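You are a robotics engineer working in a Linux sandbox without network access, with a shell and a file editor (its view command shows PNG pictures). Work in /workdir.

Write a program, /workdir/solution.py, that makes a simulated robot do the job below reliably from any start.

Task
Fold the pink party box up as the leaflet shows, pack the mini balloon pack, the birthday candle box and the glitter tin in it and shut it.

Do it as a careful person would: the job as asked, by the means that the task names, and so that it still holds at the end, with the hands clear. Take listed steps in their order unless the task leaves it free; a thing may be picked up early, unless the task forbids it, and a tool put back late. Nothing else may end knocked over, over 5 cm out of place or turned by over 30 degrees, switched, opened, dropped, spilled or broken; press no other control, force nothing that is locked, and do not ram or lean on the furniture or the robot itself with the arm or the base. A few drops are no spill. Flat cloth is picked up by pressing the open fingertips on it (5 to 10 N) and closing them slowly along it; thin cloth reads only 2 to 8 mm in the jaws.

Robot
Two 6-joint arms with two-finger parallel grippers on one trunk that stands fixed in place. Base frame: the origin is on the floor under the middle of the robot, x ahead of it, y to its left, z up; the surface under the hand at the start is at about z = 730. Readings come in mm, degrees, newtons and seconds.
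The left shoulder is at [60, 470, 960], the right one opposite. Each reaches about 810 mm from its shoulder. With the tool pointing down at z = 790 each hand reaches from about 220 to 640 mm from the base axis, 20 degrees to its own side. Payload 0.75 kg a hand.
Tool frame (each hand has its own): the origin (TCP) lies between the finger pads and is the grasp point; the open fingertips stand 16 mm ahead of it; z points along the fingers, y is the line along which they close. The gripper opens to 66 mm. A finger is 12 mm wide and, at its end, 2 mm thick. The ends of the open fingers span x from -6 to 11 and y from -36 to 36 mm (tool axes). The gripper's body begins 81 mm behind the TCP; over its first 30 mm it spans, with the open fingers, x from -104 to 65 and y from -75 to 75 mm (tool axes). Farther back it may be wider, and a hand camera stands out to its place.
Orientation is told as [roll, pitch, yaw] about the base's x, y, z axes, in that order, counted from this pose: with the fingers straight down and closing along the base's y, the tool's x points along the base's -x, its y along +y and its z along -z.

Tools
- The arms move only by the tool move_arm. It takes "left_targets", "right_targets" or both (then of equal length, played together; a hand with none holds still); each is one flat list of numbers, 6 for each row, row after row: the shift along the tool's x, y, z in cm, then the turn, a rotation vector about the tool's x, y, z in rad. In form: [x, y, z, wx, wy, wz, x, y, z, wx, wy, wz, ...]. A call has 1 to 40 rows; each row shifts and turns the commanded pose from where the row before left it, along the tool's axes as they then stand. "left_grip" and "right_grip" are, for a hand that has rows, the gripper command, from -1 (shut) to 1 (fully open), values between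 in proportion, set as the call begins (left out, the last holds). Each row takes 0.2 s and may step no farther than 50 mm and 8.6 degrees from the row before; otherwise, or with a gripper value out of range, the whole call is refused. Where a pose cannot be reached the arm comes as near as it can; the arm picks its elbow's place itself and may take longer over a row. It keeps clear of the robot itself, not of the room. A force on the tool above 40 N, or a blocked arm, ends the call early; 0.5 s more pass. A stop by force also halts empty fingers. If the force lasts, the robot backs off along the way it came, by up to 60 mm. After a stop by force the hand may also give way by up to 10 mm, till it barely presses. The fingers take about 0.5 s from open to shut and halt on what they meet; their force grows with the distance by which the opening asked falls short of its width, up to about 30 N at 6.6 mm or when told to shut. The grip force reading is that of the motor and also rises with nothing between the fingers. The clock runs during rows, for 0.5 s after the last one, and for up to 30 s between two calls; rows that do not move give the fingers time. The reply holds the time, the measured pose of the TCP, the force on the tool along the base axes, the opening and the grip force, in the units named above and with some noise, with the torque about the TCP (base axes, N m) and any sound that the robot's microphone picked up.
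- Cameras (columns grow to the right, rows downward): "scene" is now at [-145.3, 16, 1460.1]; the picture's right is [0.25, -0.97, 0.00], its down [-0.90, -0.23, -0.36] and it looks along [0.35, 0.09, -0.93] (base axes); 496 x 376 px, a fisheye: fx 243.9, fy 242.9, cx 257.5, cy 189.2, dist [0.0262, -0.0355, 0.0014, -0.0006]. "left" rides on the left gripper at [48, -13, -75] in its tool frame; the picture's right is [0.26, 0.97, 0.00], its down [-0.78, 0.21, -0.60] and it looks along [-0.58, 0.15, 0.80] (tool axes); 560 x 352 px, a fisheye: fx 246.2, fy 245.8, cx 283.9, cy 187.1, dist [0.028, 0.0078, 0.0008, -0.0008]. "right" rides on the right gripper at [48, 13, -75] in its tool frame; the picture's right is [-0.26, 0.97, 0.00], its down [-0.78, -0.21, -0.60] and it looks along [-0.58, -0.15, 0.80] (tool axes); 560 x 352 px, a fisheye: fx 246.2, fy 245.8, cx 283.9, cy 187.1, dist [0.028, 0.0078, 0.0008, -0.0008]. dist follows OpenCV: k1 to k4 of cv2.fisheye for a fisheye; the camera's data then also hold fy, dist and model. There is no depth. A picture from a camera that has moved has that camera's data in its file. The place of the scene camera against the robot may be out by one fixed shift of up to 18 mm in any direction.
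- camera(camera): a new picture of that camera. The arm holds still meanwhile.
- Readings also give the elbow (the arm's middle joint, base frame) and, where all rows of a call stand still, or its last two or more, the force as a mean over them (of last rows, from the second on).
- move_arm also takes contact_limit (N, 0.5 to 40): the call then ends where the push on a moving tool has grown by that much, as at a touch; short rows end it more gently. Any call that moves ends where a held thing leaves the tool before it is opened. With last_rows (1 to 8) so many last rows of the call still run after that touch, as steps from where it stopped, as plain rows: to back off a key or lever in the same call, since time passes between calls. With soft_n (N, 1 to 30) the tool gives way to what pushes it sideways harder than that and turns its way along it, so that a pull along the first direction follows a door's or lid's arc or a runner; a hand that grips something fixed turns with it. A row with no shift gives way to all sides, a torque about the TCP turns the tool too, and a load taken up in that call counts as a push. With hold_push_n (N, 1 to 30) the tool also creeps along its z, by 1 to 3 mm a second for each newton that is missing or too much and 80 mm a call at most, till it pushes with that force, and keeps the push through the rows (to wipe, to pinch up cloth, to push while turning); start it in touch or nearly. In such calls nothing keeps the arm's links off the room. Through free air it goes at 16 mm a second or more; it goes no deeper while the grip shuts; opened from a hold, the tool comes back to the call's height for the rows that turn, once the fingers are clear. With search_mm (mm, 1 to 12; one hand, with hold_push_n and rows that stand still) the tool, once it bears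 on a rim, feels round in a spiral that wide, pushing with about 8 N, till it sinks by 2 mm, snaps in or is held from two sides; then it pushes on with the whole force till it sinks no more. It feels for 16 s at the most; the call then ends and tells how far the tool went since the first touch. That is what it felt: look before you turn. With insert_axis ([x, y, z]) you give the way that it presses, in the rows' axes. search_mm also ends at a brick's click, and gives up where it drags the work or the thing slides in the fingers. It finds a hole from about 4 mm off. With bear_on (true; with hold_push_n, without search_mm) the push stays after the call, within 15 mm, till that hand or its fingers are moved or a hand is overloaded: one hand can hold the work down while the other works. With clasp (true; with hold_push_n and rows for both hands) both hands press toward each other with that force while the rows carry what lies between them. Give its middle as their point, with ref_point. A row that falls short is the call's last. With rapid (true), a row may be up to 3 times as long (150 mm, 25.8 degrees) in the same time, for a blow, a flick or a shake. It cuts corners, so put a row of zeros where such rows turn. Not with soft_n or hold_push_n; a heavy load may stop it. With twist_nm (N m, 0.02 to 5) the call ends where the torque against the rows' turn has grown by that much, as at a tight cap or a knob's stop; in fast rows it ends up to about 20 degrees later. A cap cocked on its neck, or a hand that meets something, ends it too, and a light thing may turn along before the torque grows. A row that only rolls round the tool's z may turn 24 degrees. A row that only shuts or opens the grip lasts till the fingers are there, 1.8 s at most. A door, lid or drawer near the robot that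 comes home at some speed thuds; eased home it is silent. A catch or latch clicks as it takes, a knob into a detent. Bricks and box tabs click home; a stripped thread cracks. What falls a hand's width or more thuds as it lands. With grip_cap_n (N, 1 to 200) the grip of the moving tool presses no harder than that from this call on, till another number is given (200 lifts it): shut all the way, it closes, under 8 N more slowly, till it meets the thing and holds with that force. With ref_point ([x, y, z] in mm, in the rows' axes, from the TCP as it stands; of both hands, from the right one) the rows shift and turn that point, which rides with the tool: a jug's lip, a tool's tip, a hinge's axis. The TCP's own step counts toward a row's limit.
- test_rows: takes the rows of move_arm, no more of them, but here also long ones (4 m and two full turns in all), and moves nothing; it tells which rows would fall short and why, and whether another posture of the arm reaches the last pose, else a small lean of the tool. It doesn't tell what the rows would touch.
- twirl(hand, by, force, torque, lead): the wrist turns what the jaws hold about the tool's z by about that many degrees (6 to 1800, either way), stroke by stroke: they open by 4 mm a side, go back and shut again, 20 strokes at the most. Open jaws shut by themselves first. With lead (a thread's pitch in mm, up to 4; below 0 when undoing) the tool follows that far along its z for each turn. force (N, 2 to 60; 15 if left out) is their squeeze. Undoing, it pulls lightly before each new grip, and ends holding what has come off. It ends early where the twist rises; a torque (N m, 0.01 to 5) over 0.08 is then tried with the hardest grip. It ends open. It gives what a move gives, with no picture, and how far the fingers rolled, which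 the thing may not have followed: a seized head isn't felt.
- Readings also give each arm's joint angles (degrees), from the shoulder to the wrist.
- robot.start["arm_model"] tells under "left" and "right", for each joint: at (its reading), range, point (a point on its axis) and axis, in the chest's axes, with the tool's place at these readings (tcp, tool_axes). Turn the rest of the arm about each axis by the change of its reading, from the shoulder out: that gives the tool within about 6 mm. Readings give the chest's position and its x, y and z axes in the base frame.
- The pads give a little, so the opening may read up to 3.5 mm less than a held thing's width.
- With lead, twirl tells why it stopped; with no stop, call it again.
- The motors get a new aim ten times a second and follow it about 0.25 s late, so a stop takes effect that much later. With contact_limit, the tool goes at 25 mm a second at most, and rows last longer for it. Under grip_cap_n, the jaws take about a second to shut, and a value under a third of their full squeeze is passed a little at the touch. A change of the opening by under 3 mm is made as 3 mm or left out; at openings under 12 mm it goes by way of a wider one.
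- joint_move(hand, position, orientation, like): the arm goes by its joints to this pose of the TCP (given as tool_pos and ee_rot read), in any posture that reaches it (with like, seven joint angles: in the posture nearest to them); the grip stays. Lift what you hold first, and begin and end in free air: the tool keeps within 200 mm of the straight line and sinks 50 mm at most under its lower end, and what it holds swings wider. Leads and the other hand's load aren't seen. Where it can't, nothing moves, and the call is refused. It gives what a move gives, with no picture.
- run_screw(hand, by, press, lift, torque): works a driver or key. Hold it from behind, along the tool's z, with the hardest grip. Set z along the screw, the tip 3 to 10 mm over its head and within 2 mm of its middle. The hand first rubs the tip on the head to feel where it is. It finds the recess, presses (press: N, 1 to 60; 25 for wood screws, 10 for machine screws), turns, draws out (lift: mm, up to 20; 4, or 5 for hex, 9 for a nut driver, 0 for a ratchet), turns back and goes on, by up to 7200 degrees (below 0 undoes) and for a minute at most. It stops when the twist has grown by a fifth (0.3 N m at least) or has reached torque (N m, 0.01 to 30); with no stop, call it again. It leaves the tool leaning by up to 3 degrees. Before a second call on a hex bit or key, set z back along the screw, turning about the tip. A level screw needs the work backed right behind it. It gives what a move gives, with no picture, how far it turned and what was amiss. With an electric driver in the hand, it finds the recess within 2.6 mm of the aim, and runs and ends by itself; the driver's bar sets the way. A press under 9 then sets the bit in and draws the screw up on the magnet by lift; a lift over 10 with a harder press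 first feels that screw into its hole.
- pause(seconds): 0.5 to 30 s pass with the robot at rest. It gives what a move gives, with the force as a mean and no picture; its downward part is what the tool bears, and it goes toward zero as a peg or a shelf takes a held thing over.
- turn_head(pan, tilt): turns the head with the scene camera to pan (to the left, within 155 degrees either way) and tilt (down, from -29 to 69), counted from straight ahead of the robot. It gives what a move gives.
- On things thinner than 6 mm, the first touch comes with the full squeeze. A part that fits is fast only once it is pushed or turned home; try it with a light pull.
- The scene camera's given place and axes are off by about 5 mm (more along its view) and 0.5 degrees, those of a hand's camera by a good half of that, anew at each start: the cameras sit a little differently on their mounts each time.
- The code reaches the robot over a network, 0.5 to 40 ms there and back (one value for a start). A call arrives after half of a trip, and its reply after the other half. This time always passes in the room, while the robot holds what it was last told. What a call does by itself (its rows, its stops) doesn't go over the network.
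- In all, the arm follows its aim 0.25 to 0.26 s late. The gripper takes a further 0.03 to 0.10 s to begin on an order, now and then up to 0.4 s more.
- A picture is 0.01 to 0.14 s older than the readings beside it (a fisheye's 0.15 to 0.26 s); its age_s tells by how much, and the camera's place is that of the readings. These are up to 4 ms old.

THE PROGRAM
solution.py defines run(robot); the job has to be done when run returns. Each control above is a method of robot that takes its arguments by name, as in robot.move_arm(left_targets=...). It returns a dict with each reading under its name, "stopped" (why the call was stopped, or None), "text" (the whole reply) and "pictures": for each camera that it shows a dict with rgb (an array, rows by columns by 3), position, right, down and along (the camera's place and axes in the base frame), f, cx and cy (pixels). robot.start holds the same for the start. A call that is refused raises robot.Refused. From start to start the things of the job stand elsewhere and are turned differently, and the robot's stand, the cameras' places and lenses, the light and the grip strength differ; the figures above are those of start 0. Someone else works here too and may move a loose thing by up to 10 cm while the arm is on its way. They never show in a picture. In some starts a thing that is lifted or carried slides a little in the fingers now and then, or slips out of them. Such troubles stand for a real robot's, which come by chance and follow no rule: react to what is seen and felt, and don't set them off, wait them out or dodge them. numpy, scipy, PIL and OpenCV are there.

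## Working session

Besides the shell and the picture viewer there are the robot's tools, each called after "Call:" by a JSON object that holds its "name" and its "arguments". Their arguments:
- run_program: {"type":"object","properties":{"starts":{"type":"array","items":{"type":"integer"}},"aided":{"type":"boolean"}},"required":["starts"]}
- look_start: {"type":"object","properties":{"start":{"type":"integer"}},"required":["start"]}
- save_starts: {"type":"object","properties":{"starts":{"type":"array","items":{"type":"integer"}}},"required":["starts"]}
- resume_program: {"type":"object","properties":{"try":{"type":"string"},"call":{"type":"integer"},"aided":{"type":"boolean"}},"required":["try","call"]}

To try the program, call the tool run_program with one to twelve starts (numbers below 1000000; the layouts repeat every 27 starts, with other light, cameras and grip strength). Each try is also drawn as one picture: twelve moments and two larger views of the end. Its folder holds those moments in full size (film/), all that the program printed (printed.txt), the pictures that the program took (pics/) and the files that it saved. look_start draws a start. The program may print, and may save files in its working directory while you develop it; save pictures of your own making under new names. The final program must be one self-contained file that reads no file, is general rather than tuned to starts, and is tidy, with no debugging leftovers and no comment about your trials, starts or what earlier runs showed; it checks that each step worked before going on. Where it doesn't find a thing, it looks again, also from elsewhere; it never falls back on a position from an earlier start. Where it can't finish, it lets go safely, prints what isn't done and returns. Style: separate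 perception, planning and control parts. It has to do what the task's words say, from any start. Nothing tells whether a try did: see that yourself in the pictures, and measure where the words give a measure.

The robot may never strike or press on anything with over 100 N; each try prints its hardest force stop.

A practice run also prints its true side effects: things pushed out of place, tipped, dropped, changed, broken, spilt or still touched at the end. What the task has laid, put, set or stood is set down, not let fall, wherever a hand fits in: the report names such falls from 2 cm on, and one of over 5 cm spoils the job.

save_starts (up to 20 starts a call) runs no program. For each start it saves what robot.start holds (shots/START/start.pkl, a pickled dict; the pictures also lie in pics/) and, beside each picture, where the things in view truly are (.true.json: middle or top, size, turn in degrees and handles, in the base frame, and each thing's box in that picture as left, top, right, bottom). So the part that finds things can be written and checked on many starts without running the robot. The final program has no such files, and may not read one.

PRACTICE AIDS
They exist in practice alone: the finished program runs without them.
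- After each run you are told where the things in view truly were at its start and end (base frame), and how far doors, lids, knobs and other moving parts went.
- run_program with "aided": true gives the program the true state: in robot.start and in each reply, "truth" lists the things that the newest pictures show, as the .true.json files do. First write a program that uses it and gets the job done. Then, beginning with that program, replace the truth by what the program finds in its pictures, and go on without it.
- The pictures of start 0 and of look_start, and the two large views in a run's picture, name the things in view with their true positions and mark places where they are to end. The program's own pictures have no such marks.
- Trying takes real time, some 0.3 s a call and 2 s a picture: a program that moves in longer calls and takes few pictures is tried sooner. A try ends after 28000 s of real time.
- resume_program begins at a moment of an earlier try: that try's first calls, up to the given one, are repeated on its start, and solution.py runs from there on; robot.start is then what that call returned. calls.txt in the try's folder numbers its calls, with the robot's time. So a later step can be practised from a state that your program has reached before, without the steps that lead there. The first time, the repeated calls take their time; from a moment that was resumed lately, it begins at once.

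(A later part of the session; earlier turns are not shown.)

View /workdir/v/all.png

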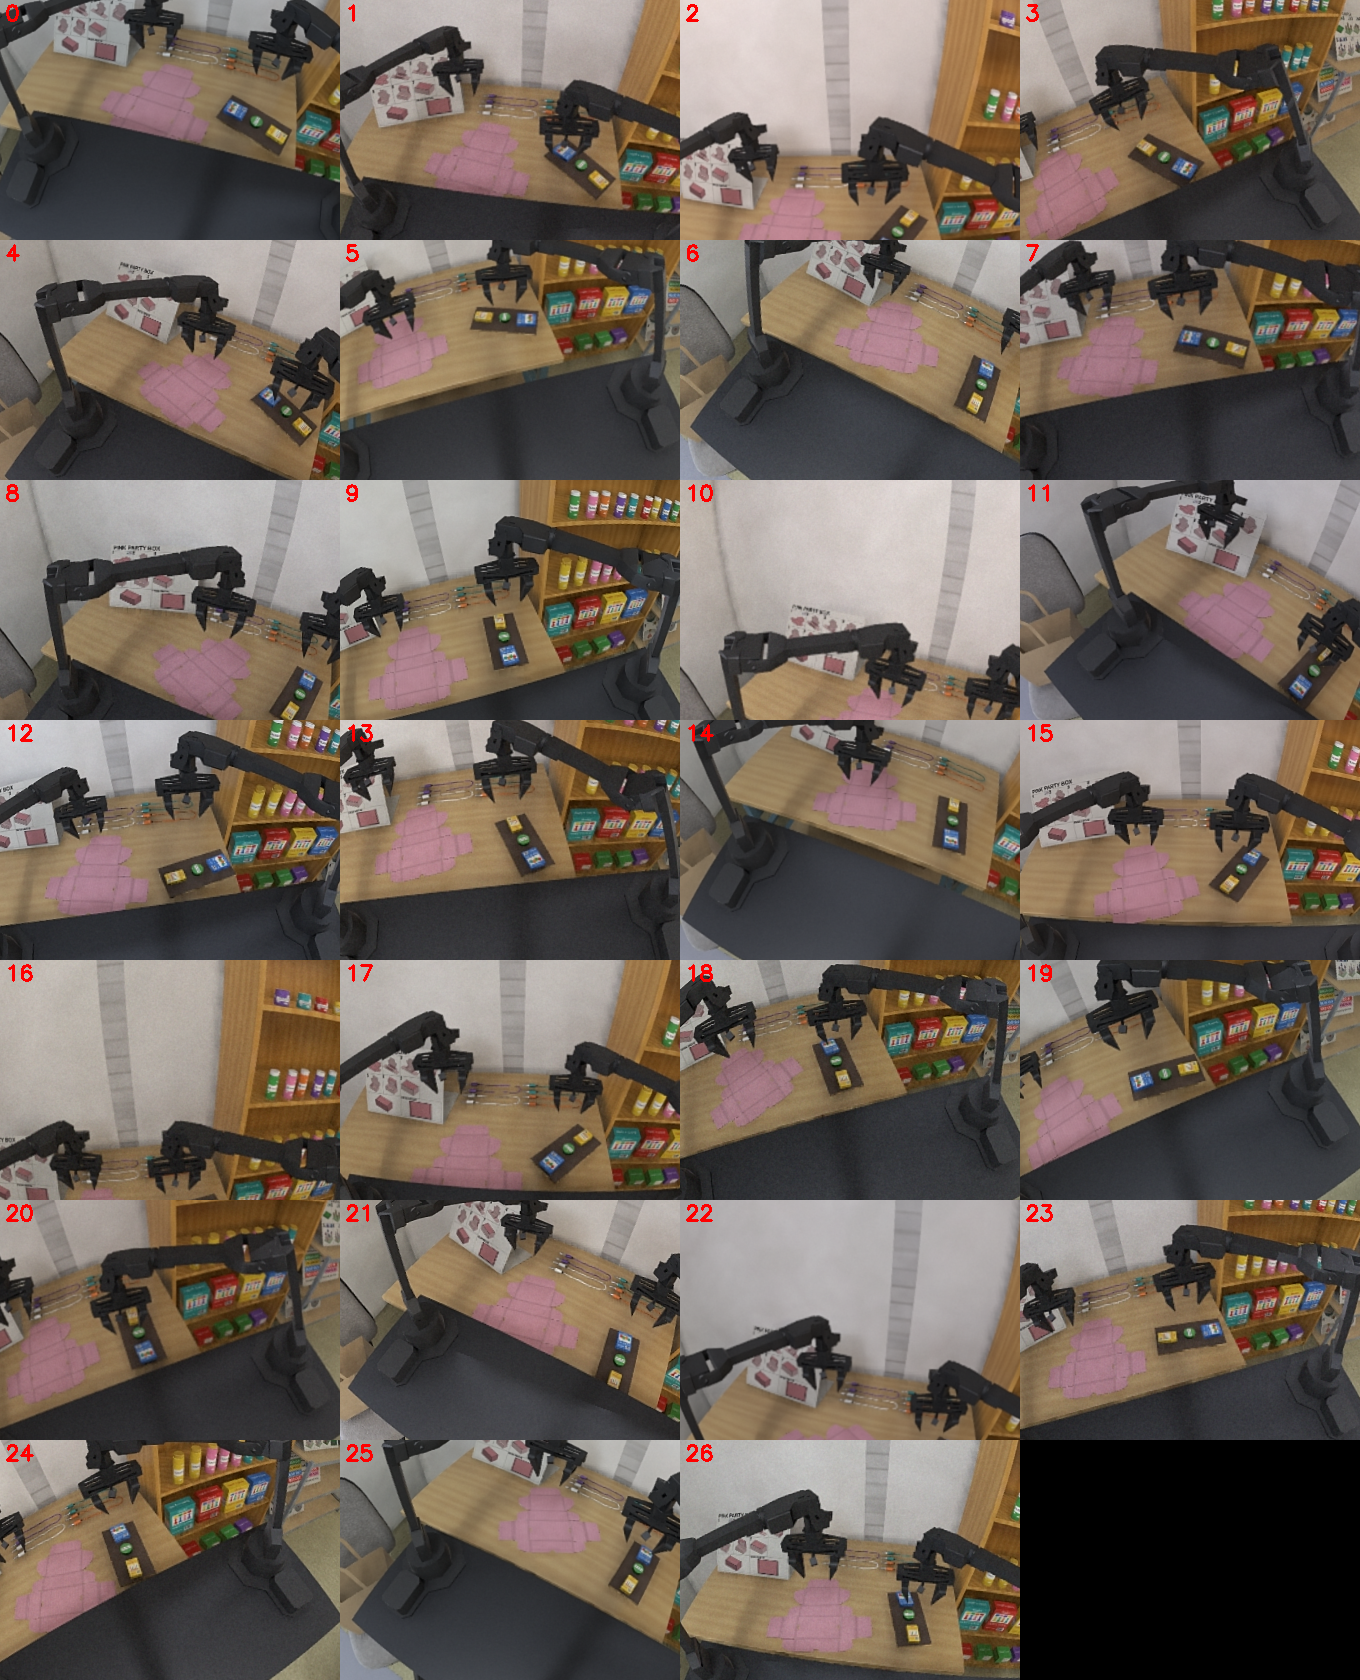

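```bash
cd /workdir; cat > solution.py <<'EOF'
import numpy as np, os, sys
from scipy.spatial.transform import Rotation as Ro
R0=np.diag([-1.,1,-1])
def rot(rpy): return Ro.from_euler('xyz',rpy,degrees=True).as_matrix()@R0
class Arm:
    def __init__(s,robot,side):
        s.r=robot;s.side=side
        s.p=np.array(robot.start[side+'_tool_pos'],float); s.R=rot(robot.start[side+'_ee_rot'])
    def go(s,p,R,**k):
        p=np.array(p,float)
        rv=Ro.from_matrix(s.R.T@R).as_rotvec()
        n=int(max(1,np.ceil(np.linalg.norm(p-s.p)/30),np.ceil(np.linalg.norm(rv)/0.12)))
        rows=[];Rc=s.R.copy()
        for i in range(n):
            rows+=list(Rc.T@(p-s.p)/n/10)+list(rv/n)
            Rc=Rc@Ro.from_rotvec(rv/n).as_matrix()
        o=s.r.move_arm(**{s.side+'_targets':[float(x) for x in rows]},**k)
        s.p=p;s.R=R
        print('cmd',p,o[s.side+'_tool_pos'],o[s.side+'_ee_rot'],o['stopped'],list(o.get('pictures',{})))
        return o
def run(robot):
    print(os.getcwd(),os.listdir('.'),os.path.exists('/workdir/shots'),sys.version,os.cpu_count())
    print([a for a in dir(robot) if not a.startswith('_')])
    print(robot.start.keys())
    L=Arm(robot,'left')
    o=L.go([330,380,960],rot([0,-25,10]))
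    print(o['text']); print({k:v for k,v in o.items() if k not in('text','pictures')})
    o=robot.camera(camera='left'); print(o['text']);print(o.keys())
    L.go([430,430,930],rot([0,-30,0]),left_grip=1)
    robot.camera(camera='left')
    L.go([480,450,900],rot([0,-35,-5]))
    robot.camera(camera='left')
    L.go([380,220,900],rot([0,25,-15]))
    robot.camera(camera='left')
    L.go([310,220,850],rot([0,25,-15]),left_grip=-1)
    robot.camera(camera='left')
    o=robot.turn_head(pan=30,tilt=45)
    robot.camera(camera='scene')
EOF
```

```text
(no output)
```

Call:
{"name": "run_program", "arguments": {"starts": [0], "aided": true}}

```text
start 0: the program ran to its end; ended at 10 s after 12 calls; force stops 0; side effects: none; picture: runs/003_start0/film.png
truly, at the start (base frame, mm): pink party box middle [308.0, 209.0, 731.0], turned -98.0 degrees; mini balloon pack middle [395.0, -74.0, 747.0], turned -16.0 degrees; pink party box inside top [312.0, 209.0, 733.0], turned -98.0 degrees; birthday candle box middle [337.0, -234.0, 747.0], turned -23.0 degrees; glitter tin middle [366.0, -154.0, 747.0], turned -20.0 degrees; pink party box back wall middle [387.0, 198.0, 731.0], turned to -0.0 degrees (shut 90.0, open 0.0); pink party box lid middle [463.0, 188.0, 731.0], turned to -0.0 degrees (shut 90.0, open 0.0); pink party box right back ear middle [371.0, 97.0, 731.0], turned to 0.0 degrees (shut 90.0, open 0.0); pink party box left back ear middle [399.0, 300.0, 731.0], turned to 0.0 degrees (shut 90.0, open 0.0); goods board middle [366.0, -154.0, 734.0], turned -20.0 degrees; pink party box right outer wall middle [293.0, 99.0, 731.0], turned to -0.0 degrees (shut 90.0, open 0.0); pink party box left outer wall middle [323.0, 319.0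, 731.0], turned to -0.0 degrees (shut 90.0, open 0.0); pink party box right lid wing middle [451.0, 97.0, 731.0], turned to 0.0 degrees (shut 90.0, open 0.0); pink party box left lid wing middle [476.0, 279.0, 731.0], turned to 0.0 degrees (shut 90.0, open 0.0); pink party box front wall middle [230.0, 220.0, 731.0], turned to 0.0 degrees (shut 90.0, open 0.0); pink party box right wall top middle [289.0, 69.0, 731.0], turned to -0.0 degrees (shut 90.0, open 0.0)
truly, at the end (base frame, mm): pink party box middle [308.0, 209.0, 731.0], turned -98.0 degrees; mini balloon pack middle [395.0, -74.0, 747.0], turned -16.0 degrees; pink party box inside top [312.0, 209.0, 733.0], turned -98.0 degrees; birthday candle box middle [337.0, -234.0, 747.0], turned -23.0 degrees; glitter tin middle [366.0, -154.0, 747.0], turned -20.0 degrees; pink party box back wall middle [387.0, 198.0, 731.0], turned to -0.0 degrees (shut 90.0, open 0.0); pink party box front wall middle [230.0, 220.0, 731.0], turned to 0.0 degrees (shut 90.0, open 0.0); pink party box left outer wall middle [323.0, 319.0, 731.0], turned to -0.0 degrees (shut 90.0, open 0.0); pink party box left back ear middle [399.0, 300.0, 731.0], turned to 0.0 degrees (shut 90.0, open 0.0); pink party box left front ear middle [245.0, 321.0, 731.0], turned to -0.0 degrees (shut 90.0, open 0.0); pink party box right outer wall middle [293.0, 99.0, 731.0], turned to -0.0 degrees (shut 90.0, open 0.0); pink party box left wall top middle [327.0, 350.0, 731.0], turned to -0.0 degrees (shut 90.0, open 0.0); pink party box right back ear middle [371.0, 97.0, 731.0], turned to 0.0 degrees (shut 90.0, open 0.0); pink party box right front ear middle [217.0, 118.0, 731.0], turned to -0.0 degrees (shut 90.0, open 0.0); pink party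 box right wall top middle [289.0, 69.0, 731.0], turned to -0.0 degrees (shut 90.0, open 0.0); pink party box lid middle [463.0, 188.0, 731.0], turned to -0.0 degrees (shut 90.0, open 0.0)
truly, parts that move: pink party box back wall turns from 90 (shut) to 0 (open) degrees: -0 at the start, -0 to -0 on the way, -0 at the end; pink party box lid turns from 90 (shut) to 0 (open) degrees: -0 at the start, -0 to -0 on the way, -0 at the end; pink party box right back ear turns from 90 (shut) to 0 (open) degrees: 0 at the start, 0 to 0 on the way, 0 at the end; pink party box left back ear turns from 90 (shut) to 0 (open) degrees: 0 at the start, 0 to 0 on the way, 0 at the end; pink party box right outer wall turns from 90 (shut) to 0 (open) degrees: -0 at the start, -0 to -0 on the way, -0 at the end; pink party box left outer wall turns from 90 (shut) to 0 (open) degrees: -0 at the start, -0 to -0 on the way, -0 at the end; pink party box right lid wing turns from 90 (shut) to 0 (open) degrees: 0 at the start, 0 to 0 on the way, 0 at the end; pink party box left lid wing turns from 90 (shut) to 0 (open) degrees: 0 at the start, 0 to 0 on the way, 0 at the end
ndles': [[334.0, 399.0, 731.0]], 'moves': 'turns', 'axis': [0.99, -0.14, 0.0], 'pivot': [328.0, 353.0, 731.0], 'now': -0.0, 'shut_open': [90.0, 0.0]}, {'name': 'pink party box left wall top', 'centre': [327.0, 350.0, 731.0], 'moves': 'turns', 'axis': [0.99, -0.14, 0.0], 'pivot': [327.0, 346.0, 731.0], 'now': -0.0, 'shut_open': [90.0, 0.0]}, {'name': 'pink party box left outer wall', 'centre': [323.0, 319.0, 731.0], 'moves': 'turns', 'axis': [0.99, -0.14, 0.0], 'pivot': [320.0, 292.0, 731.0], 'now': -0.0, 'shut_open': [90.0, 0.0]}, {'name': 'pink party box left front ear', 'centre': [245.0, 321.0, 731.0], 'handles':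 [[251.0, 338.0, 731.0]], 'moves': 'turns', 'axis': [0.99, -0.14, 0.0], 'pivot': [240.0, 299.0, 731.0], 'now': -0.0, 'shut_open': [90.0, 0.0]}, {'name': 'pink party box left back ear', 'centre': [399.0, 300.0, 731.0], 'handles': [[397.0, 317.0, 731.0]], 'moves': 'turns', 'axis': [0.99, -0.14, 0.0], 'pivot': [398.0, 278.0, 731.0], 'now': 0.0, 'shut_open': [90.0, 0.0]}, {'name': 'pink party box left lid wing', 'centre': [476.0, 279.0, 731.0], 'handles': [[489.0, 295.0, 731.0]], 'moves': 'turns', 'axis': [0.99, -0.14, 0.0], 'pivot': [471.0, 260.0, 731.0], 'now': 0.0, 'shut_open': [90.0, 0.0]}, {'name': 'pink party box front wall', 'centre': [230.0, 220.0, 731.0], 'moves': 'turns', 'axis': [0.14, 0.99, 0.0], 'pivot': [257.0, 216.0, 731.0], 'now': 0.0, 'shut_open': [90.0, 0.0]}, {'name': 'pink party box back wall', 'centre': [387.0, 198.0, 731.0], 'moves': 'turns', 'axis': [-0.14, -0.99, 0.0], 'pivot': [359.0, 202.0, 731.0], 'now': -0.0, 'shut_open': [90.0, 0.0]}, {'name': 'goods board', 'centre': [366.0, -154.0, 734.0], 'size': [130.0, 260.0, 9.0], 'yaw': -20.0, 'tilt': 0, 'foot_top_z': [730.0, 739.0]}, {'name': 'pink party box lid', 'centre': [463.0, 188.0, 731.0], 'moves': 'turns', 'axis': [-0.14, -0.99, 0.0], 'pivot': [414.0, 195.0, 731.0], 'now': -0.0, 'shut_open': [90.0, 0.0]}, {'name': 'pink party box right inner wall', 'centre': [285.0, 39.0, 731.0], 'handles': [[282.0, 20.0, 731.0]], 'moves': 'turns', 'axis': [-0.99, 0.14, 0.0], 'pivot': [289.0, 65.0, 731.0], 'now': -0.0, 'shut_open': [90.0, 0.0]}]}
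taken
dict_keys(['stopped', 'text', 'taken', 'truth', 'pictures'])
cmd [430. 430. 930.] [424.9, 428.1, 929.0] [-0.7, -29.4, 0.4] None []
cmd [480. 450. 900.] [474.4, 445.6, 897.6] [-0.9, -34.1, -4.6] None []
cmd [380. 220. 900.] [379.6, 220.9, 900.0] [-0.1, 24.7, -15.3] None []
cmd [310. 220. 850.] [312.5, 222.0, 847.4] [0.1, 25.1, -15.3] None []
```

```bash
cd /workdir; ls runs/003_start0 runs/003_start0/pics runs/003_start0/film; cut -c1-700 runs/003_start0/printed.txt | head -30; cat runs/003_start0/calls.txt | cut -c1-200
```

```text
runs/003_start0:
calls.txt
film
film.png
pics
printed.txt
solution.py

runs/003_start0/film:
00_0s.png
01_0s.png
02_7s.png
03_7s.png
04_7s.png
05_7s.png
06_10s.png
07_10s.png
08_10s.png
09_10s.png
10_10s.png
11_10s.png

runs/003_start0/pics:
000_left.json
000_left.png
000_right.json
000_right.png
000_scene.json
000_scene.png
002_left.json
002_left.png
004_left.json
004_left.png
006_left.json
006_left.png
009_left.json
009_left.png
011_left.json
011_left.png
013_scene.json
013_scene.png
/workdir/runs/003_start0 ['.link', 'solution.py', 'printed.txt', 'pics'] True 3.13.15 (main, Aug  5 2026, 12:25:43) [GCC 15.3.0] 2
['Refused', 'start']
dict_keys(['stopped', 'text', 't', 'left_tool_pos', 'left_ee_rot', 'left_contact_force', 'left_wrist_torque', 'left_finger_gap', 'left_gripper_force', 'left_joint angles', 'left_elbow', 'right_tool_pos', 'right_ee_rot', 'right_contact_force', 'right_wrist_torque', 'right_finger_gap', 'right_gripper_force', 'right_joint angles', 'right_elbow', 'chest position', 'chest axes', 'head pan, tilt', 'truth', 'pictures', 'arm_model'])
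cmd [330. 380. 960.] [332.4, 376.4, 960.9] [-0.7, -24.7, 10.2] None []
t: 1.9
left_tool_pos: [332.4, 376.4, 960.9]
left_ee_rot: [-0.7, -24.7, 10.2]
left_contact_force: [5.6, -4.7, 1.5]
left_wrist_torque: [0.0, 0.12, 0.06]
left_finger_gap: 66.0
left_gripper_force: 0.0
left_joint angles: [29.1, -22.2, 0.0, 135.3, -19.8, 48.7, 49.9]
left_elbow: [9.0, 498.0, 1260.1]
right_tool_pos: [330.6, -121.9, 1030.2]
right_ee_rot: [-0.9, 0.9, 0.3]
right_contact_force: [-0.4, -0.8, -0.3]
right_wrist_torque: [-0.11, -0.01, -0.01]
right_finger_gap: 66.0
right_gripper_force: 0.1
right_joint angles: [52.0, 17.1, 0.0, 72.7, 0.2, 91.4, 51.7]
right_elbow: [149.0, -355.0, 1228.9]
left joints allow a turn about the tool's z of: [220.0, -120.0]
chest position: [0.2, -0.1, 960.0]
chest axes: [[1.0, 0.0, 0.0], [0.0, 1.0, 0.0], [0.0, 0.0, 1.0]]
head pan, tilt: [14.6, 68.8]
{'stopped': None, 't': 1.9, 'left_tool_pos': [332.4, 376.4, 960.9], 'left_ee_rot': [-0.7, -24.7, 10.2], 'left_contact_force': [5.6, -4.7, 1.5], 'left_wrist_torque': [0.0, 0.12, 0.06], 'left_finger_gap': 66.0, 'left_gripper_force': 0.0, 'left_joint angles': [29.1, -22.2, 0.0, 135.3, -19.8, 48.7, 49.9], 'left_elbow': [9.0, 498.0, 1260.1], 'right_tool_pos': [330.6, -121.9, 1030.2], 'right_ee_rot': [-0.9, 0.9, 0.3], 'right_contact_force': [-0.4, -0.8, -0.3], 'right_wrist_torque': [-0.11, -0.01, -0.01], 'right_finger_gap': 66.0, 'right_gripper_force': 0.1, 'right_joint angles': [52.0, 17.1, 0.0, 72.7, 0.2, 91.4, 51.7], 'right_elbow': [149.0, -355.0, 1228.9], "left joints allow a turn about the to
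taken
dict_keys(['stopped', 'text', 'taken', 'truth', 'pictures'])
cmd [430. 430. 930.] [424.9, 428.1, 929.0] [-0.7, -29.4, 0.4] None []
cmd [480. 450. 900.] [474.4, 445.6, 897.6] [-0.9, -34.1, -4.6] None []
1 1.9 s move_arm
2 2.0 s camera
3 3.3 s move_arm
4 3.4 s camera
5 4.5 s move_arm
6 4.6 s camera
7 6.9 s move_arm
8 7.0 s camera
9 8.1 s move_arm
10 8.1 s camera
11 9.5 s turn_head
12 9.5 s camera
```

View /workdir/runs/003_start0/film.png

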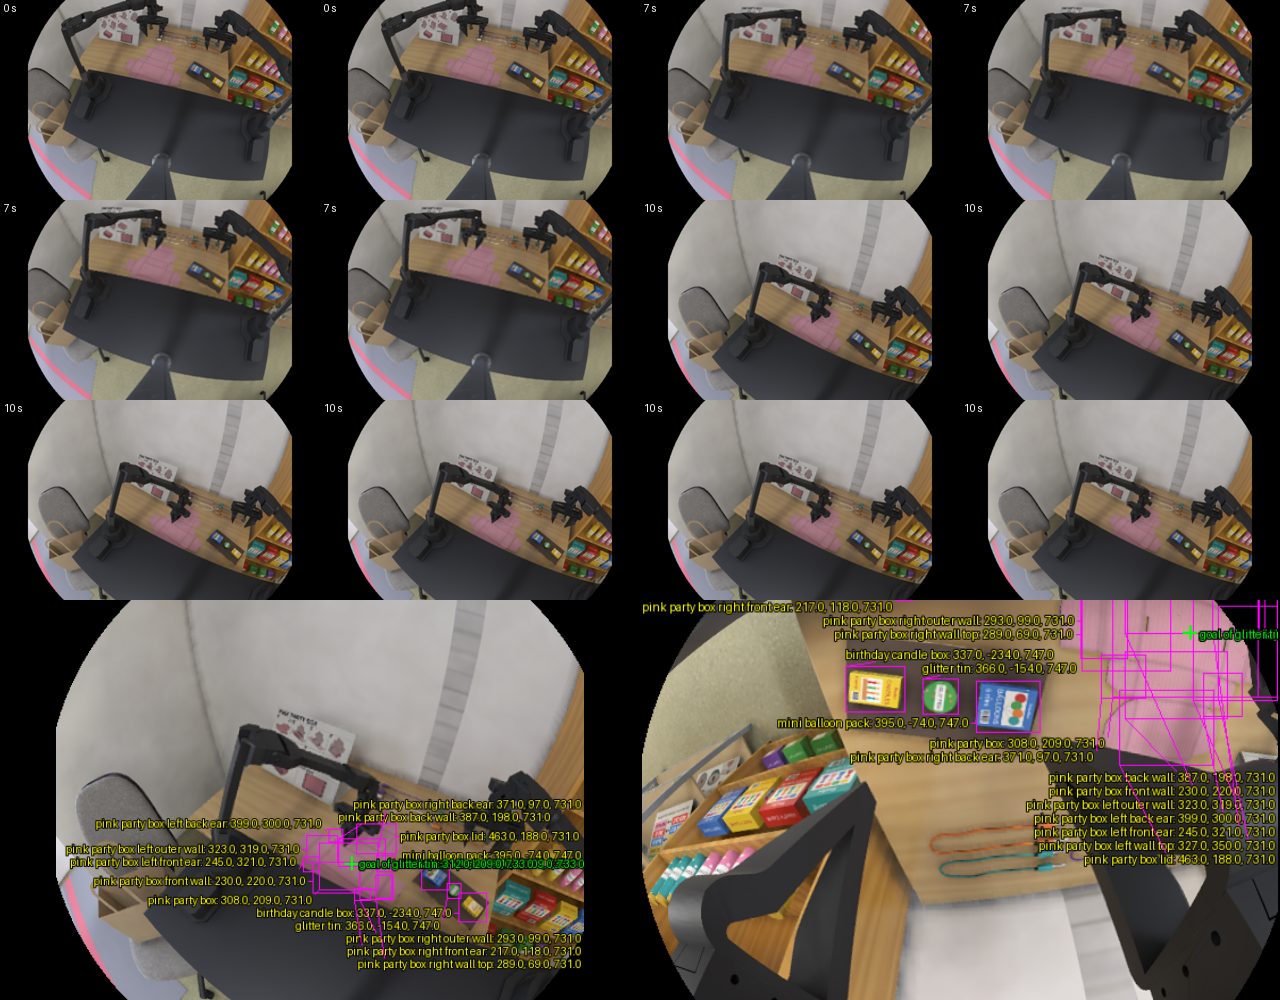

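```bash
cd /workdir; python3 -c "
import cv2,numpy as np
ims=[cv2.imread('runs/003_start0/pics/%s_left.png'%n)[::-1,::-1] for n in ['004','006','009','011']]
cv2.imwrite('v/a.png',np.vstack([np.hstack(ims[:2]),np.hstack(ims[2:])]))
"
```

```text
(no output)
```

View /workdir/v/a.png

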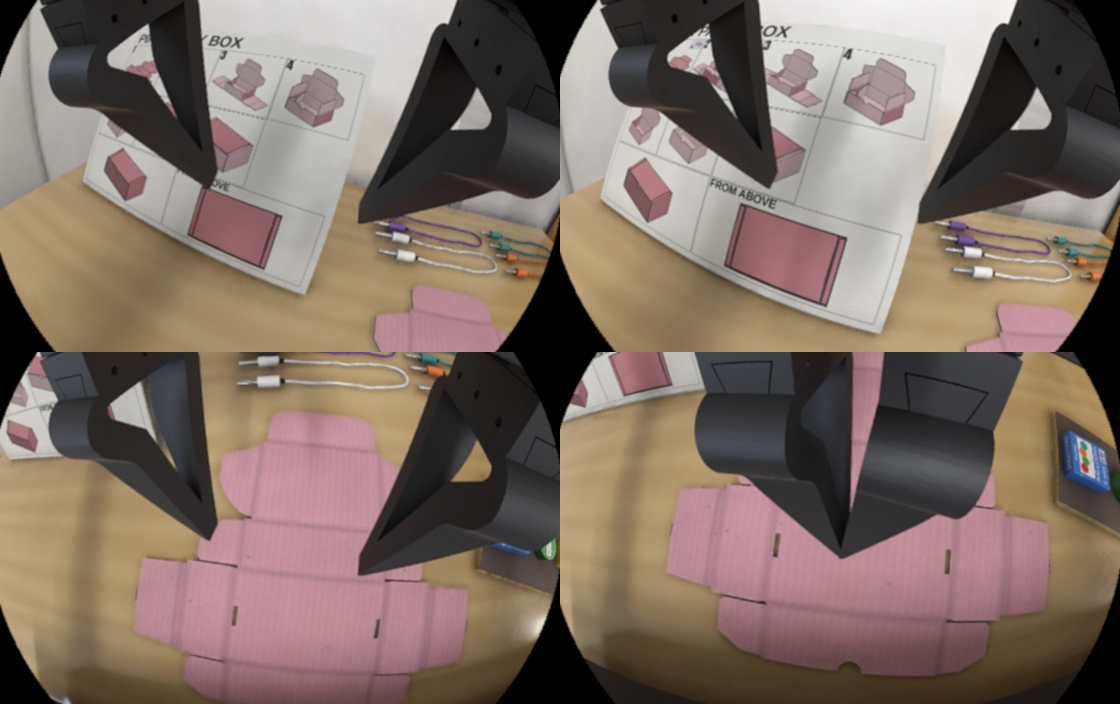

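```bash
cd /workdir; mkdir -p dev; cat > dev/cam.py <<'EOF'
import numpy as np, json, cv2
def load(path):
    c=json.load(open(path[:-4]+'.json')); c['rgb']=cv2.imread(path)[:,:,::-1].copy(); return c
def axes(c): return np.array([c['right'],c['down'],c['along']],float)
def projc(c,q):
    r=np.hypot(q[...,0],q[...,1])+1e-9; th=np.arctan2(r,q[...,2]); k=c['dist']; t2=th*th
    d=th*(1+t2*(k[0]+t2*(k[1]+t2*(k[2]+t2*k[3]))))
    return np.stack([c['cx']+c['f']*d*q[...,0]/r,c['cy']+c['fy']*d*q[...,1]/r],-1)
def proj(c,P): return projc(c,(np.asarray(P,float)-c['position'])@axes(c).T)
def rayc(c,uv):
    uv=np.asarray(uv,float); x=(uv[...,0]-c['cx'])/c['f']; y=(uv[...,1]-c['cy'])/c['fy']; d=np.hypot(x,y)+1e-9; k=c['dist']; th=d.copy()
    for i in range(10):
        t2=th*th; th=d/(1+t2*(k[0]+t2*(k[1]+t2*(k[2]+t2*k[3]))))
    return np.stack([np.sin(th)*x/d,np.sin(th)*y/d,np.cos(th)],-1)
def ray(c,uv): return rayc(c,uv)@axes(c)
def onz(c,uv,z):
    d=ray(c,uv); p=np.array(c['position']); return p+d*((z-p[2])/d[...,2])[...,None]
EOF
python3 -c "
import sys;sys.path.insert(0,'dev')
from cam import *
c=load('runs/003_start0/pics/004_left.png')
print(onz(c,[[559-84,351-183],[559-303,351-292]],730))
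"
```

```text
[[593.79977794 815.09970542 730.        ]
 [534.16306406 390.76972625 730.        ]]
```

```bash
cd /workdir; python3 - <<'EOF'
s=open('solution.py').read()
s=s[:s.index('def run')]+'''def run(robot):
    L=Arm(robot,'left')
    L.go([400,450,1000],rot([0,-50,0]))
    for p,r in [([500,500,960],[0,-65,0]),([520,600,960],[0,-65,0]),([520,680,960],[0,-65,0]),([480,620,900],[0,-65,0])]:
        L.go(p,rot(r)); robot.pause(seconds=0.5)
        robot.camera(camera='left')
'''
open('solution.py','w').write(s)
EOF
```

```text
(no output)
```

Call:
{"name": "run_program", "arguments": {"starts": [0]}}

```text
start 0: the program ran to its end; ended at 12 s after 13 calls; force stops 0; side effects: none; picture: runs/004_start0/film.png
truly, at the start (base frame, mm): pink party box middle [308.0, 209.0, 731.0], turned -98.0 degrees; mini balloon pack middle [395.0, -74.0, 747.0], turned -16.0 degrees; pink party box inside top [312.0, 209.0, 733.0], turned -98.0 degrees; birthday candle box middle [337.0, -234.0, 747.0], turned -23.0 degrees; glitter tin middle [366.0, -154.0, 747.0], turned -20.0 degrees; pink party box back wall middle [387.0, 198.0, 731.0], turned to -0.0 degrees (shut 90.0, open 0.0); pink party box lid middle [463.0, 188.0, 731.0], turned to -0.0 degrees (shut 90.0, open 0.0); pink party box right back ear middle [371.0, 97.0, 731.0], turned to 0.0 degrees (shut 90.0, open 0.0); pink party box left back ear middle [399.0, 300.0, 731.0], turned to 0.0 degrees (shut 90.0, open 0.0); goods board middle [366.0, -154.0, 734.0], turned -20.0 degrees; pink party box right outer wall middle [293.0, 99.0, 731.0], turned to -0.0 degrees (shut 90.0, open 0.0); pink party box left outer wall middle [323.0, 319.0, 731.0], turned to -0.0 degrees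 (shut 90.0, open 0.0); pink party box right lid wing middle [451.0, 97.0, 731.0], turned to 0.0 degrees (shut 90.0, open 0.0); pink party box left lid wing middle [476.0, 279.0, 731.0], turned to 0.0 degrees (shut 90.0, open 0.0); pink party box front wall middle [230.0, 220.0, 731.0], turned to 0.0 degrees (shut 90.0, open 0.0); pink party box right wall top middle [289.0, 69.0, 731.0], turned to -0.0 degrees (shut 90.0, open 0.0)
truly, at the end (base frame, mm): pink party box middle [308.0, 209.0, 731.0], turned -98.0 degrees; mini balloon pack middle [395.0, -74.0, 747.0], turned -16.0 degrees; pink party box inside top [312.0, 209.0, 733.0], turned -98.0 degrees; birthday candle box middle [337.0, -234.0, 747.0], turned -23.0 degrees; glitter tin middle [366.0, -154.0, 747.0], turned -20.0 degrees; box leaflet middle [637.0, 585.0, 863.0], turned -98.0 degrees; goods board middle [366.0, -154.0, 734.0], turned -20.0 degrees; pink party box left inner wall middle [332.0, 379.0, 731.0], turned to -0.0 degrees (shut 90.0, open 0.0); pink party box right inner wall middle [285.0, 39.0, 731.0], turned to -0.0 degrees (shut 90.0, open 0.0); pink party box right wall top middle [289.0, 69.0, 731.0], turned to -0.0 degrees (shut 90.0, open 0.0); pink party box left wall top middle [327.0, 350.0, 731.0], turned to -0.0 degrees (shut 90.0, open 0.0); pink party box right back ear middle [371.0, 97.0, 731.0], turned to 0.0 degrees (shut 90.0, open 0.0); pink party box right outer wall middle [293.0, 99.0, 731.0], turned to -0.0 degrees (shut 90.0, open 0.0); pink party box left back ear middle [399.0, 300.0, 731.0], turned to 0.0 degrees (shut 90.0, open 0.0); pink party box right lid wing middle [451.0, 97.0, 731.0], turned to 0.0 degrees (shut 90.0, open 0.0); pink party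 box left outer wall middle [323.0, 319.0, 731.0], turned to -0.0 degrees (shut 90.0, open 0.0)
truly, parts that move: pink party box back wall turns from 90 (shut) to 0 (open) degrees: -0 at the start, -0 to -0 on the way, -0 at the end; pink party box lid turns from 90 (shut) to 0 (open) degrees: -0 at the start, -0 to -0 on the way, -0 at the end; pink party box right back ear turns from 90 (shut) to 0 (open) degrees: 0 at the start, 0 to 0 on the way, 0 at the end; pink party box left back ear turns from 90 (shut) to 0 (open) degrees: 0 at the start, 0 to 0 on the way, 0 at the end; pink party box right outer wall turns from 90 (shut) to 0 (open) degrees: -0 at the start, -0 to -0 on the way, -0 at the end; pink party box left outer wall turns from 90 (shut) to 0 (open) degrees: -0 at the start, -0 to -0 on the way, -0 at the end; pink party box right lid wing turns from 90 (shut) to 0 (open) degrees: 0 at the start, 0 to 0 on the way, 0 at the end; pink party box left lid wing turns from 90 (shut) to 0 (open) degrees: 0 at the start, 0 to 0 on the way, 0 at the end
cmd [ 400.  450. 1000.] [400.4, 447.7, 998.1] [-1.4, -49.7, 1.4] None []
cmd [500. 500. 960.] [495.1, 497.7, 957.2] [-1.7, -64.2, 1.5] None []
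cmd [520. 600. 960.] [515.2, 595.4, 955.2] [-2.7, -64.4, 2.6] None []
cmd [520. 680. 960.] [516.7, 674.3, 953.4] [-3.0, -64.5, 2.8] None []
cmd [480. 620. 900.] [480.8, 620.9, 901.5] [-2.1, -65.2, 2.0] None []
```

```bash
cd /workdir; python3 -c "
import cv2,numpy as np,glob
fs=sorted(glob.glob('runs/004_start0/pics/*_left.png'))[1:]
ims=[cv2.resize(cv2.imread(f)[::-1,::-1][40:,60:500],None,fx=1.7,fy=1.7,interpolation=cv2.INTER_CUBIC) for f in fs]
cv2.imwrite('v/a.png',np.vstack([np.hstack(ims[:2]),np.hstack(ims[2:])]))
"
```

```text
(no output)
```

View /workdir/v/a.png

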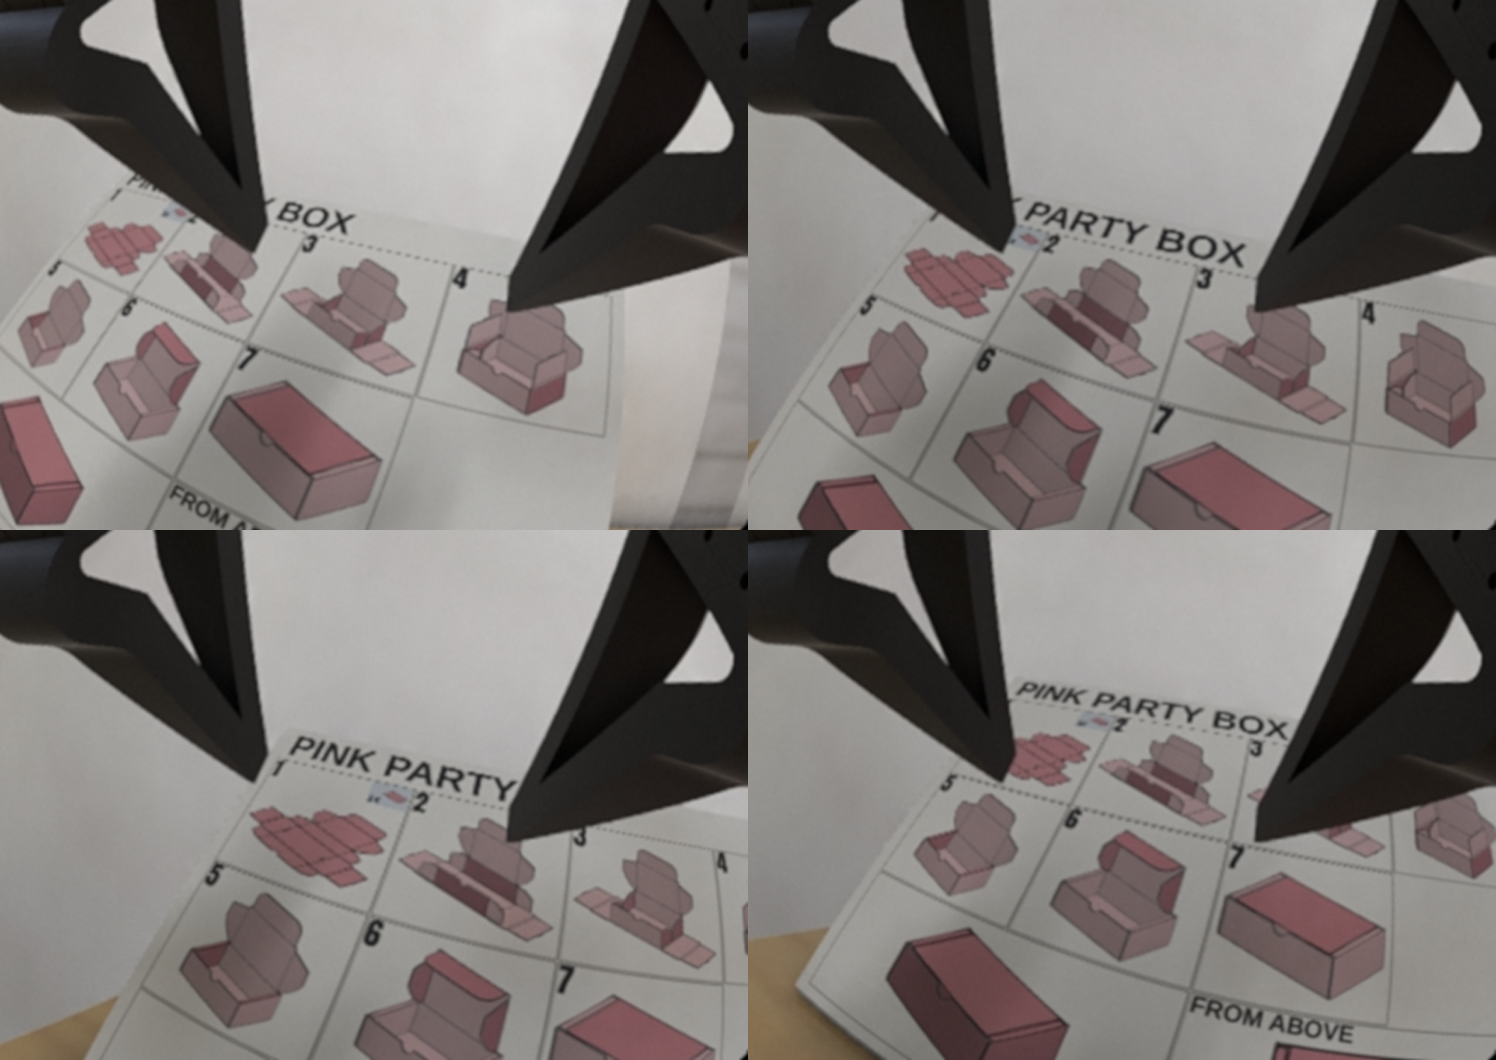

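```bash
cd /workdir; cat > dev/geo.py <<'EOF'
import json,numpy as np,collections
acc=collections.defaultdict(lambda:collections.defaultdict(list))
for s in range(27):
    T={}
    for c in ['scene','left','right']:
        for t in json.load(open('shots/%d/pics/000_%s.true.json'%(s,c)))['things']: T[t['name']]=t
    c=np.array(T['pink party box']['centre'])
    a=np.radians(T['pink party box']['yaw']+90)
    R=np.array([[np.cos(a),-np.sin(a),0],[np.sin(a),np.cos(a),0],[0,0,1]])
    for n,t in T.items():
        if n.startswith('pink') or 'leaf' in n:
            for k in('centre','pivot','top'):
                if k in t: acc[n][k].append(R.T@(np.array(t[k])-c))
            for h in t.get('handles',[]): acc[n]['h'].append(R.T@(np.array(h)-c))
            if 'shut_open' in t: acc[n]['so'].append(t['shut_open'])
            if 'size' in t: acc[n]['size'].append(t['size'])
for n in sorted(acc): print(n[10:],{k:(np.round(np.mean(v,0),1).tolist(),len(v)) for k,v in acc[n].items()})
EOF
python3 dev/geo.py
```

```text
 box {'centre': ([0.0, 0.0, 0.0], 27), 'size': ([166.0, 103.0, 3.0], 27)}
 box back wall {'centre': ([79.1, 0.1, 0.0], 27), 'pivot': ([51.5, 0.2, 0.0], 27), 'so': ([90.0, 0.0], 27)}
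 box front wall {'centre': ([-78.7, -0.0, 0.0], 22), 'pivot': ([-51.6, 0.1, 0.0], 22), 'so': ([90.0, 0.0], 22)}
 box inside {'top': ([4.0, 0.2, 2.0], 27), 'size': ([122.0, 76.0], 27)}
 box left back ear {'centre': ([77.6, 102.4, 0.0], 22), 'pivot': ([79.8, 80.1, 0.0], 22), 'h': ([73.8, 119.4, 0.0], 22), 'so': ([90.0, 0.0], 22)}
 box left front ear {'centre': ([-77.7, 102.1, 0.0], 12), 'pivot': ([-79.9, 80.0, 0.0], 12), 'h': ([-73.8, 119.4, 0.0], 12), 'so': ([90.0, 0.0], 12)}
 box left inner wall {'centre': ([0.2, 171.8, 0.0], 9), 'pivot': ([0.1, 145.0, 0.0], 9), 'h': ([0.2, 191.1, 0.0], 9), 'so': ([90.0, 0.0], 9)}
 box left lid wing {'centre': ([157.1, 91.8, 0.0], 12), 'pivot': ([154.9, 72.0, 0.0], 12), 'h': ([167.6, 109.8, 0.0], 12), 'so': ([90.0, 0.0], 12)}
 box left outer wall {'centre': ([-0.2, 110.9, 0.0], 22), 'pivot': ([-0.2, 83.4, 0.0], 22), 'so': ([90.0, 0.0], 22)}
 box left wall top {'centre': ([-0.2, 141.9, 0.0], 15), 'pivot': ([-0.1, 138.4, 0.0], 15), 'so': ([90.0, 0.0], 15)}
 box lid {'centre': ([156.4, -0.1, 0.0], 17), 'pivot': ([106.4, 0.0, 0.0], 17), 'so': ([90.0, 0.0], 17)}
 box right back ear {'centre': ([77.8, -102.2, 0.0], 23), 'pivot': ([79.8, -79.7, 0.0], 23), 'h': ([73.8, -119.2, 0.0], 23), 'so': ([90.0, 0.0], 23)}
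 box right front ear {'centre': ([-77.4, -102.0, 0.0], 16), 'pivot': ([-79.4, -79.8, 0.0], 16), 'h': ([-73.4, -119.4, 0.0], 16), 'so': ([90.0, 0.0], 16)}
 box right inner wall {'centre': ([0.2, -171.6, 0.0], 16), 'pivot': ([0.1, -145.1, 0.0], 16), 'h': ([0.1, -191.1, 0.0], 16), 'so': ([90.0, 0.0], 16)}
 box right lid wing {'centre': ([157.1, -91.8, 0.0], 14), 'pivot': ([154.8, -71.9, 0.0], 14), 'h': ([167.6, -109.9, 0.0], 14), 'so': ([90.0, 0.0], 14)}
 box right outer wall {'centre': ([0.1, -110.9, 0.0], 23), 'pivot': ([0.2, -83.3, 0.0], 23), 'so': ([90.0, 0.0], 23)}
 box right wall top {'centre': ([0.2, -141.6, 0.0], 21), 'pivot': ([0.2, -138.2, 0.0], 21), 'so': ([90.0, 0.0], 21)}
 box tuck flap {'centre': ([230.4, -0.1, 0.0], 3), 'pivot': ([206.2, -0.0, 0.0], 3), 'h': ([246.5, 0.3, 0.0], 3), 'so': ([90.0, 0.0], 3)}
```

```bash
cd /workdir; cat > dev/rect.py <<'EOF'
import sys;sys.path.insert(0,'/workdir/dev')
from cam import *
def rect(c,cen,yaw,z=733,s=3,X=(-130,280),Y=(-220,220)):
    xs=np.arange(X[1],X[0],-1/s); ys=np.arange(Y[1],Y[0],-1/s)
    Yg,Xg=np.meshgrid(ys,xs); a=np.radians(yaw)
    P=np.stack([cen[0]+np.cos(a)*Xg-np.sin(a)*Yg,cen[1]+np.sin(a)*Xg+np.cos(a)*Yg,Xg*0+z],-1)
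    uv=proj(c,P).astype(np.float32)
    return cv2.remap(c['rgb'],uv[...,0],uv[...,1],cv2.INTER_CUBIC)
if __name__=='__main__':
    a=rect(load('runs/003_start0/pics/009_left.png'),(308,209),-8,s=1.7)
    b=rect(load('runs/003_start0/pics/011_left.png'),(308,209),-8,s=1.7)
    cv2.imwrite('v/a.png',np.hstack([a,b])[:,:,::-1])
EOF
python3 dev/rect.py
```

```text
(no output)
```

View /workdir/v/a.png

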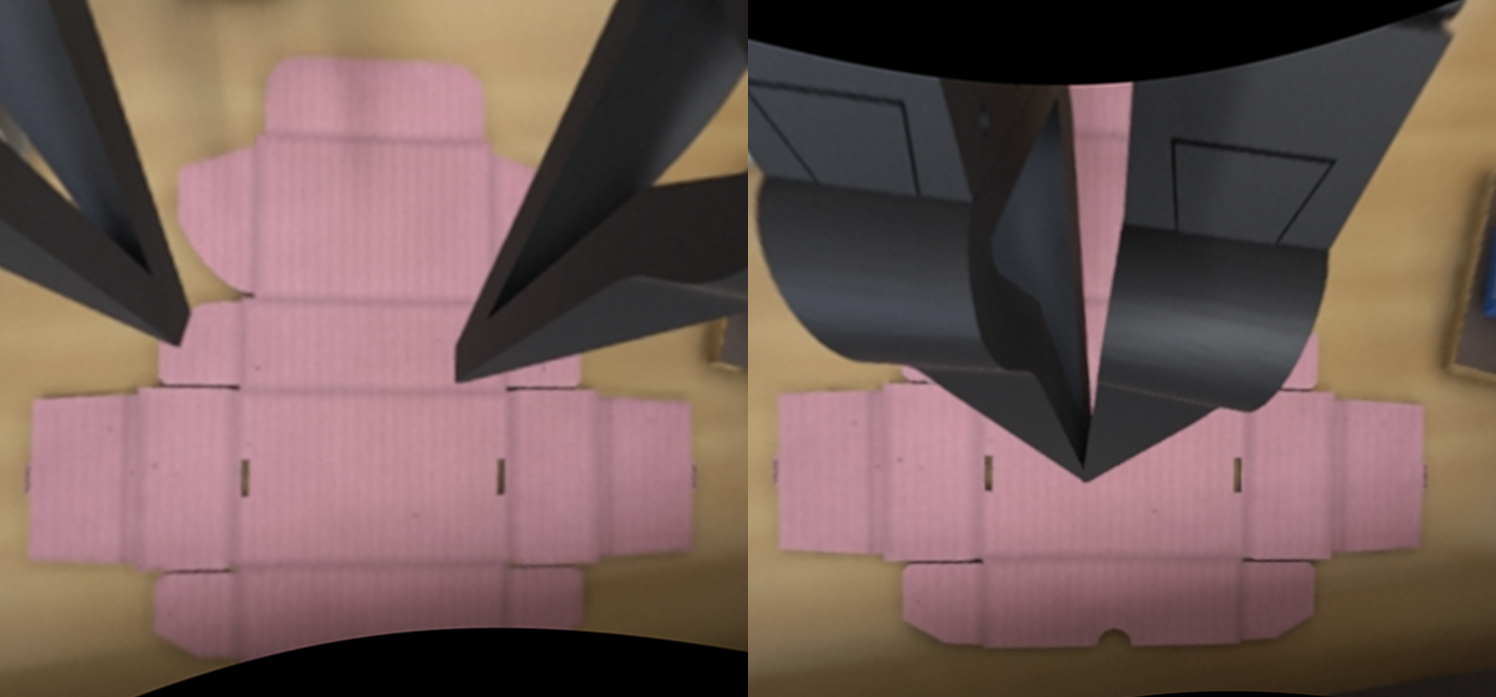

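```bash
cd /workdir
cat > dev/base.py <<'EOF'
import numpy as np, pickle
from scipy.spatial.transform import Rotation as Ro
R0=np.diag([-1.,1,-1])
def rot(rpy): return Ro.from_euler('xyz',rpy,degrees=True).as_matrix()@R0
def rpy(R): return Ro.from_matrix(R@R0).as_euler('xyz',degrees=True)
def Rx(a): return Ro.from_euler('x',a,degrees=True).as_matrix()
def Ry(a): return Ro.from_euler('y',a,degrees=True).as_matrix()
def Rz(a): return Ro.from_euler('z',a,degrees=True).as_matrix()
class Logged:
    """Wraps the robot, keeps every call and reply in log.pkl"""
    def __init__(s,robot):
        s._r=robot; s.start=robot.start; s.Refused=robot.Refused; s.f=open('log.pkl','wb'); s.tag=''; s.n=0
        s._put('start',{},robot.start)
    def _put(s,name,k,o):
        o=dict(o); o.pop('text',None) if name not in('test_rows',) and not o.get('stopped') and 'sound' not in o.get('text','') else None
        pickle.dump((s.n,s.tag,name,k,o),s.f); s.f.flush(); s.n+=1
    def note(s,name,**k):
        pickle.dump((s.n-1,s.tag,'note:'+name,k,{}),s.f); s.f.flush()
    def __getattr__(s,name):
        def call(**k):
            o=getattr(s._r,name)(**k); s._put(name,k,o); return o
        return call
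def readlog(path):
    out=[]
    with open(path+'/log.pkl','rb') as f:
        while True:
            try: out.append(pickle.load(f))
            except EOFError: return out
class Arm:
    def __init__(s,robot,side):
        s.r=robot;s.side=side
        s.p=np.array(robot.start[side+'_tool_pos'],float); s.R=rot(robot.start[side+'_ee_rot'])
    def go(s,p,R=None,step=30,still=0,**k):
        p=np.array(p,float); R=s.R if R is None else R
        rv=Ro.from_matrix(s.R.T@R).as_rotvec()
        n=int(max(1,np.ceil(np.linalg.norm(p-s.p)/step),np.ceil(np.linalg.norm(rv)/0.14)))
        rows=[];Rc=s.R.copy()
        for i in range(n):
            rows+=list(Rc.T@(p-s.p)/n/10)+list(rv/n)
            Rc=Rc@Ro.from_rotvec(rv/n).as_matrix()
        rows+=[0]*6*still
        if 'grip' in k: k[s.side+'_grip']=k.pop('grip')
        o=s.r.move_arm(**{s.side+'_targets':[float(x) for x in rows]},**k)
        s.p=p;s.R=R
        s.r.note('cmd',side=s.side,p=p,R=R)
        return o
EOF
cat > solution.py <<'EOF'
import sys; sys.path.insert(0,'/workdir/dev')
from base import *
def run(robot):
    robot=Logged(robot)
    L=Arm(robot,'left'); R=Arm(robot,'right')
    print(robot.test_rows(left_targets=[0,0,5,0,0,0, 0,0,60,0,0,0])['text'])
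    # right camera looks at left gripper
    L.go([400,150,900],rot([0,0,0]))
    R.go([400,-70,930],Rz(90)@Ry(-65)@R0,still=2); robot.camera(camera='right')
    L.go([400,150,900],rot([0,0,90]),still=2); robot.camera(camera='right')
    L.go([400,150,900],rot([0,0,90]),still=3,grip=-1); robot.camera(camera='right')
    L.go([400,150,900],rot([0,0,-90]),still=3,grip=-1); robot.camera(camera='right')
    L.go([400,150,900],rot([0,0,0]),still=3,grip=1)
    R.go([330,-150,1000],rot([0,0,0]))
    rng=np.random.default_rng(0)
    for A,yaws in((L,(-120,100)),(R,(-30,150))):
        for i in range(16):
            yaw=np.linspace(*yaws,16)[i]; 
            Rm=Rz(yaw)@Ry(rng.uniform(-25,25))@Rx(rng.uniform(-25,25))@R0
            p=np.array([340,200,0])+rng.uniform(-40,40,3)*[1,1,0]+[0,0,rng.uniform(810,900)]
            A.go(p,Rm,still=2); robot.camera(camera=A.side)
        if A is L: L.go([350,520,1000],rot([0,0,0]))
EOF
```

```text
(no output)
```

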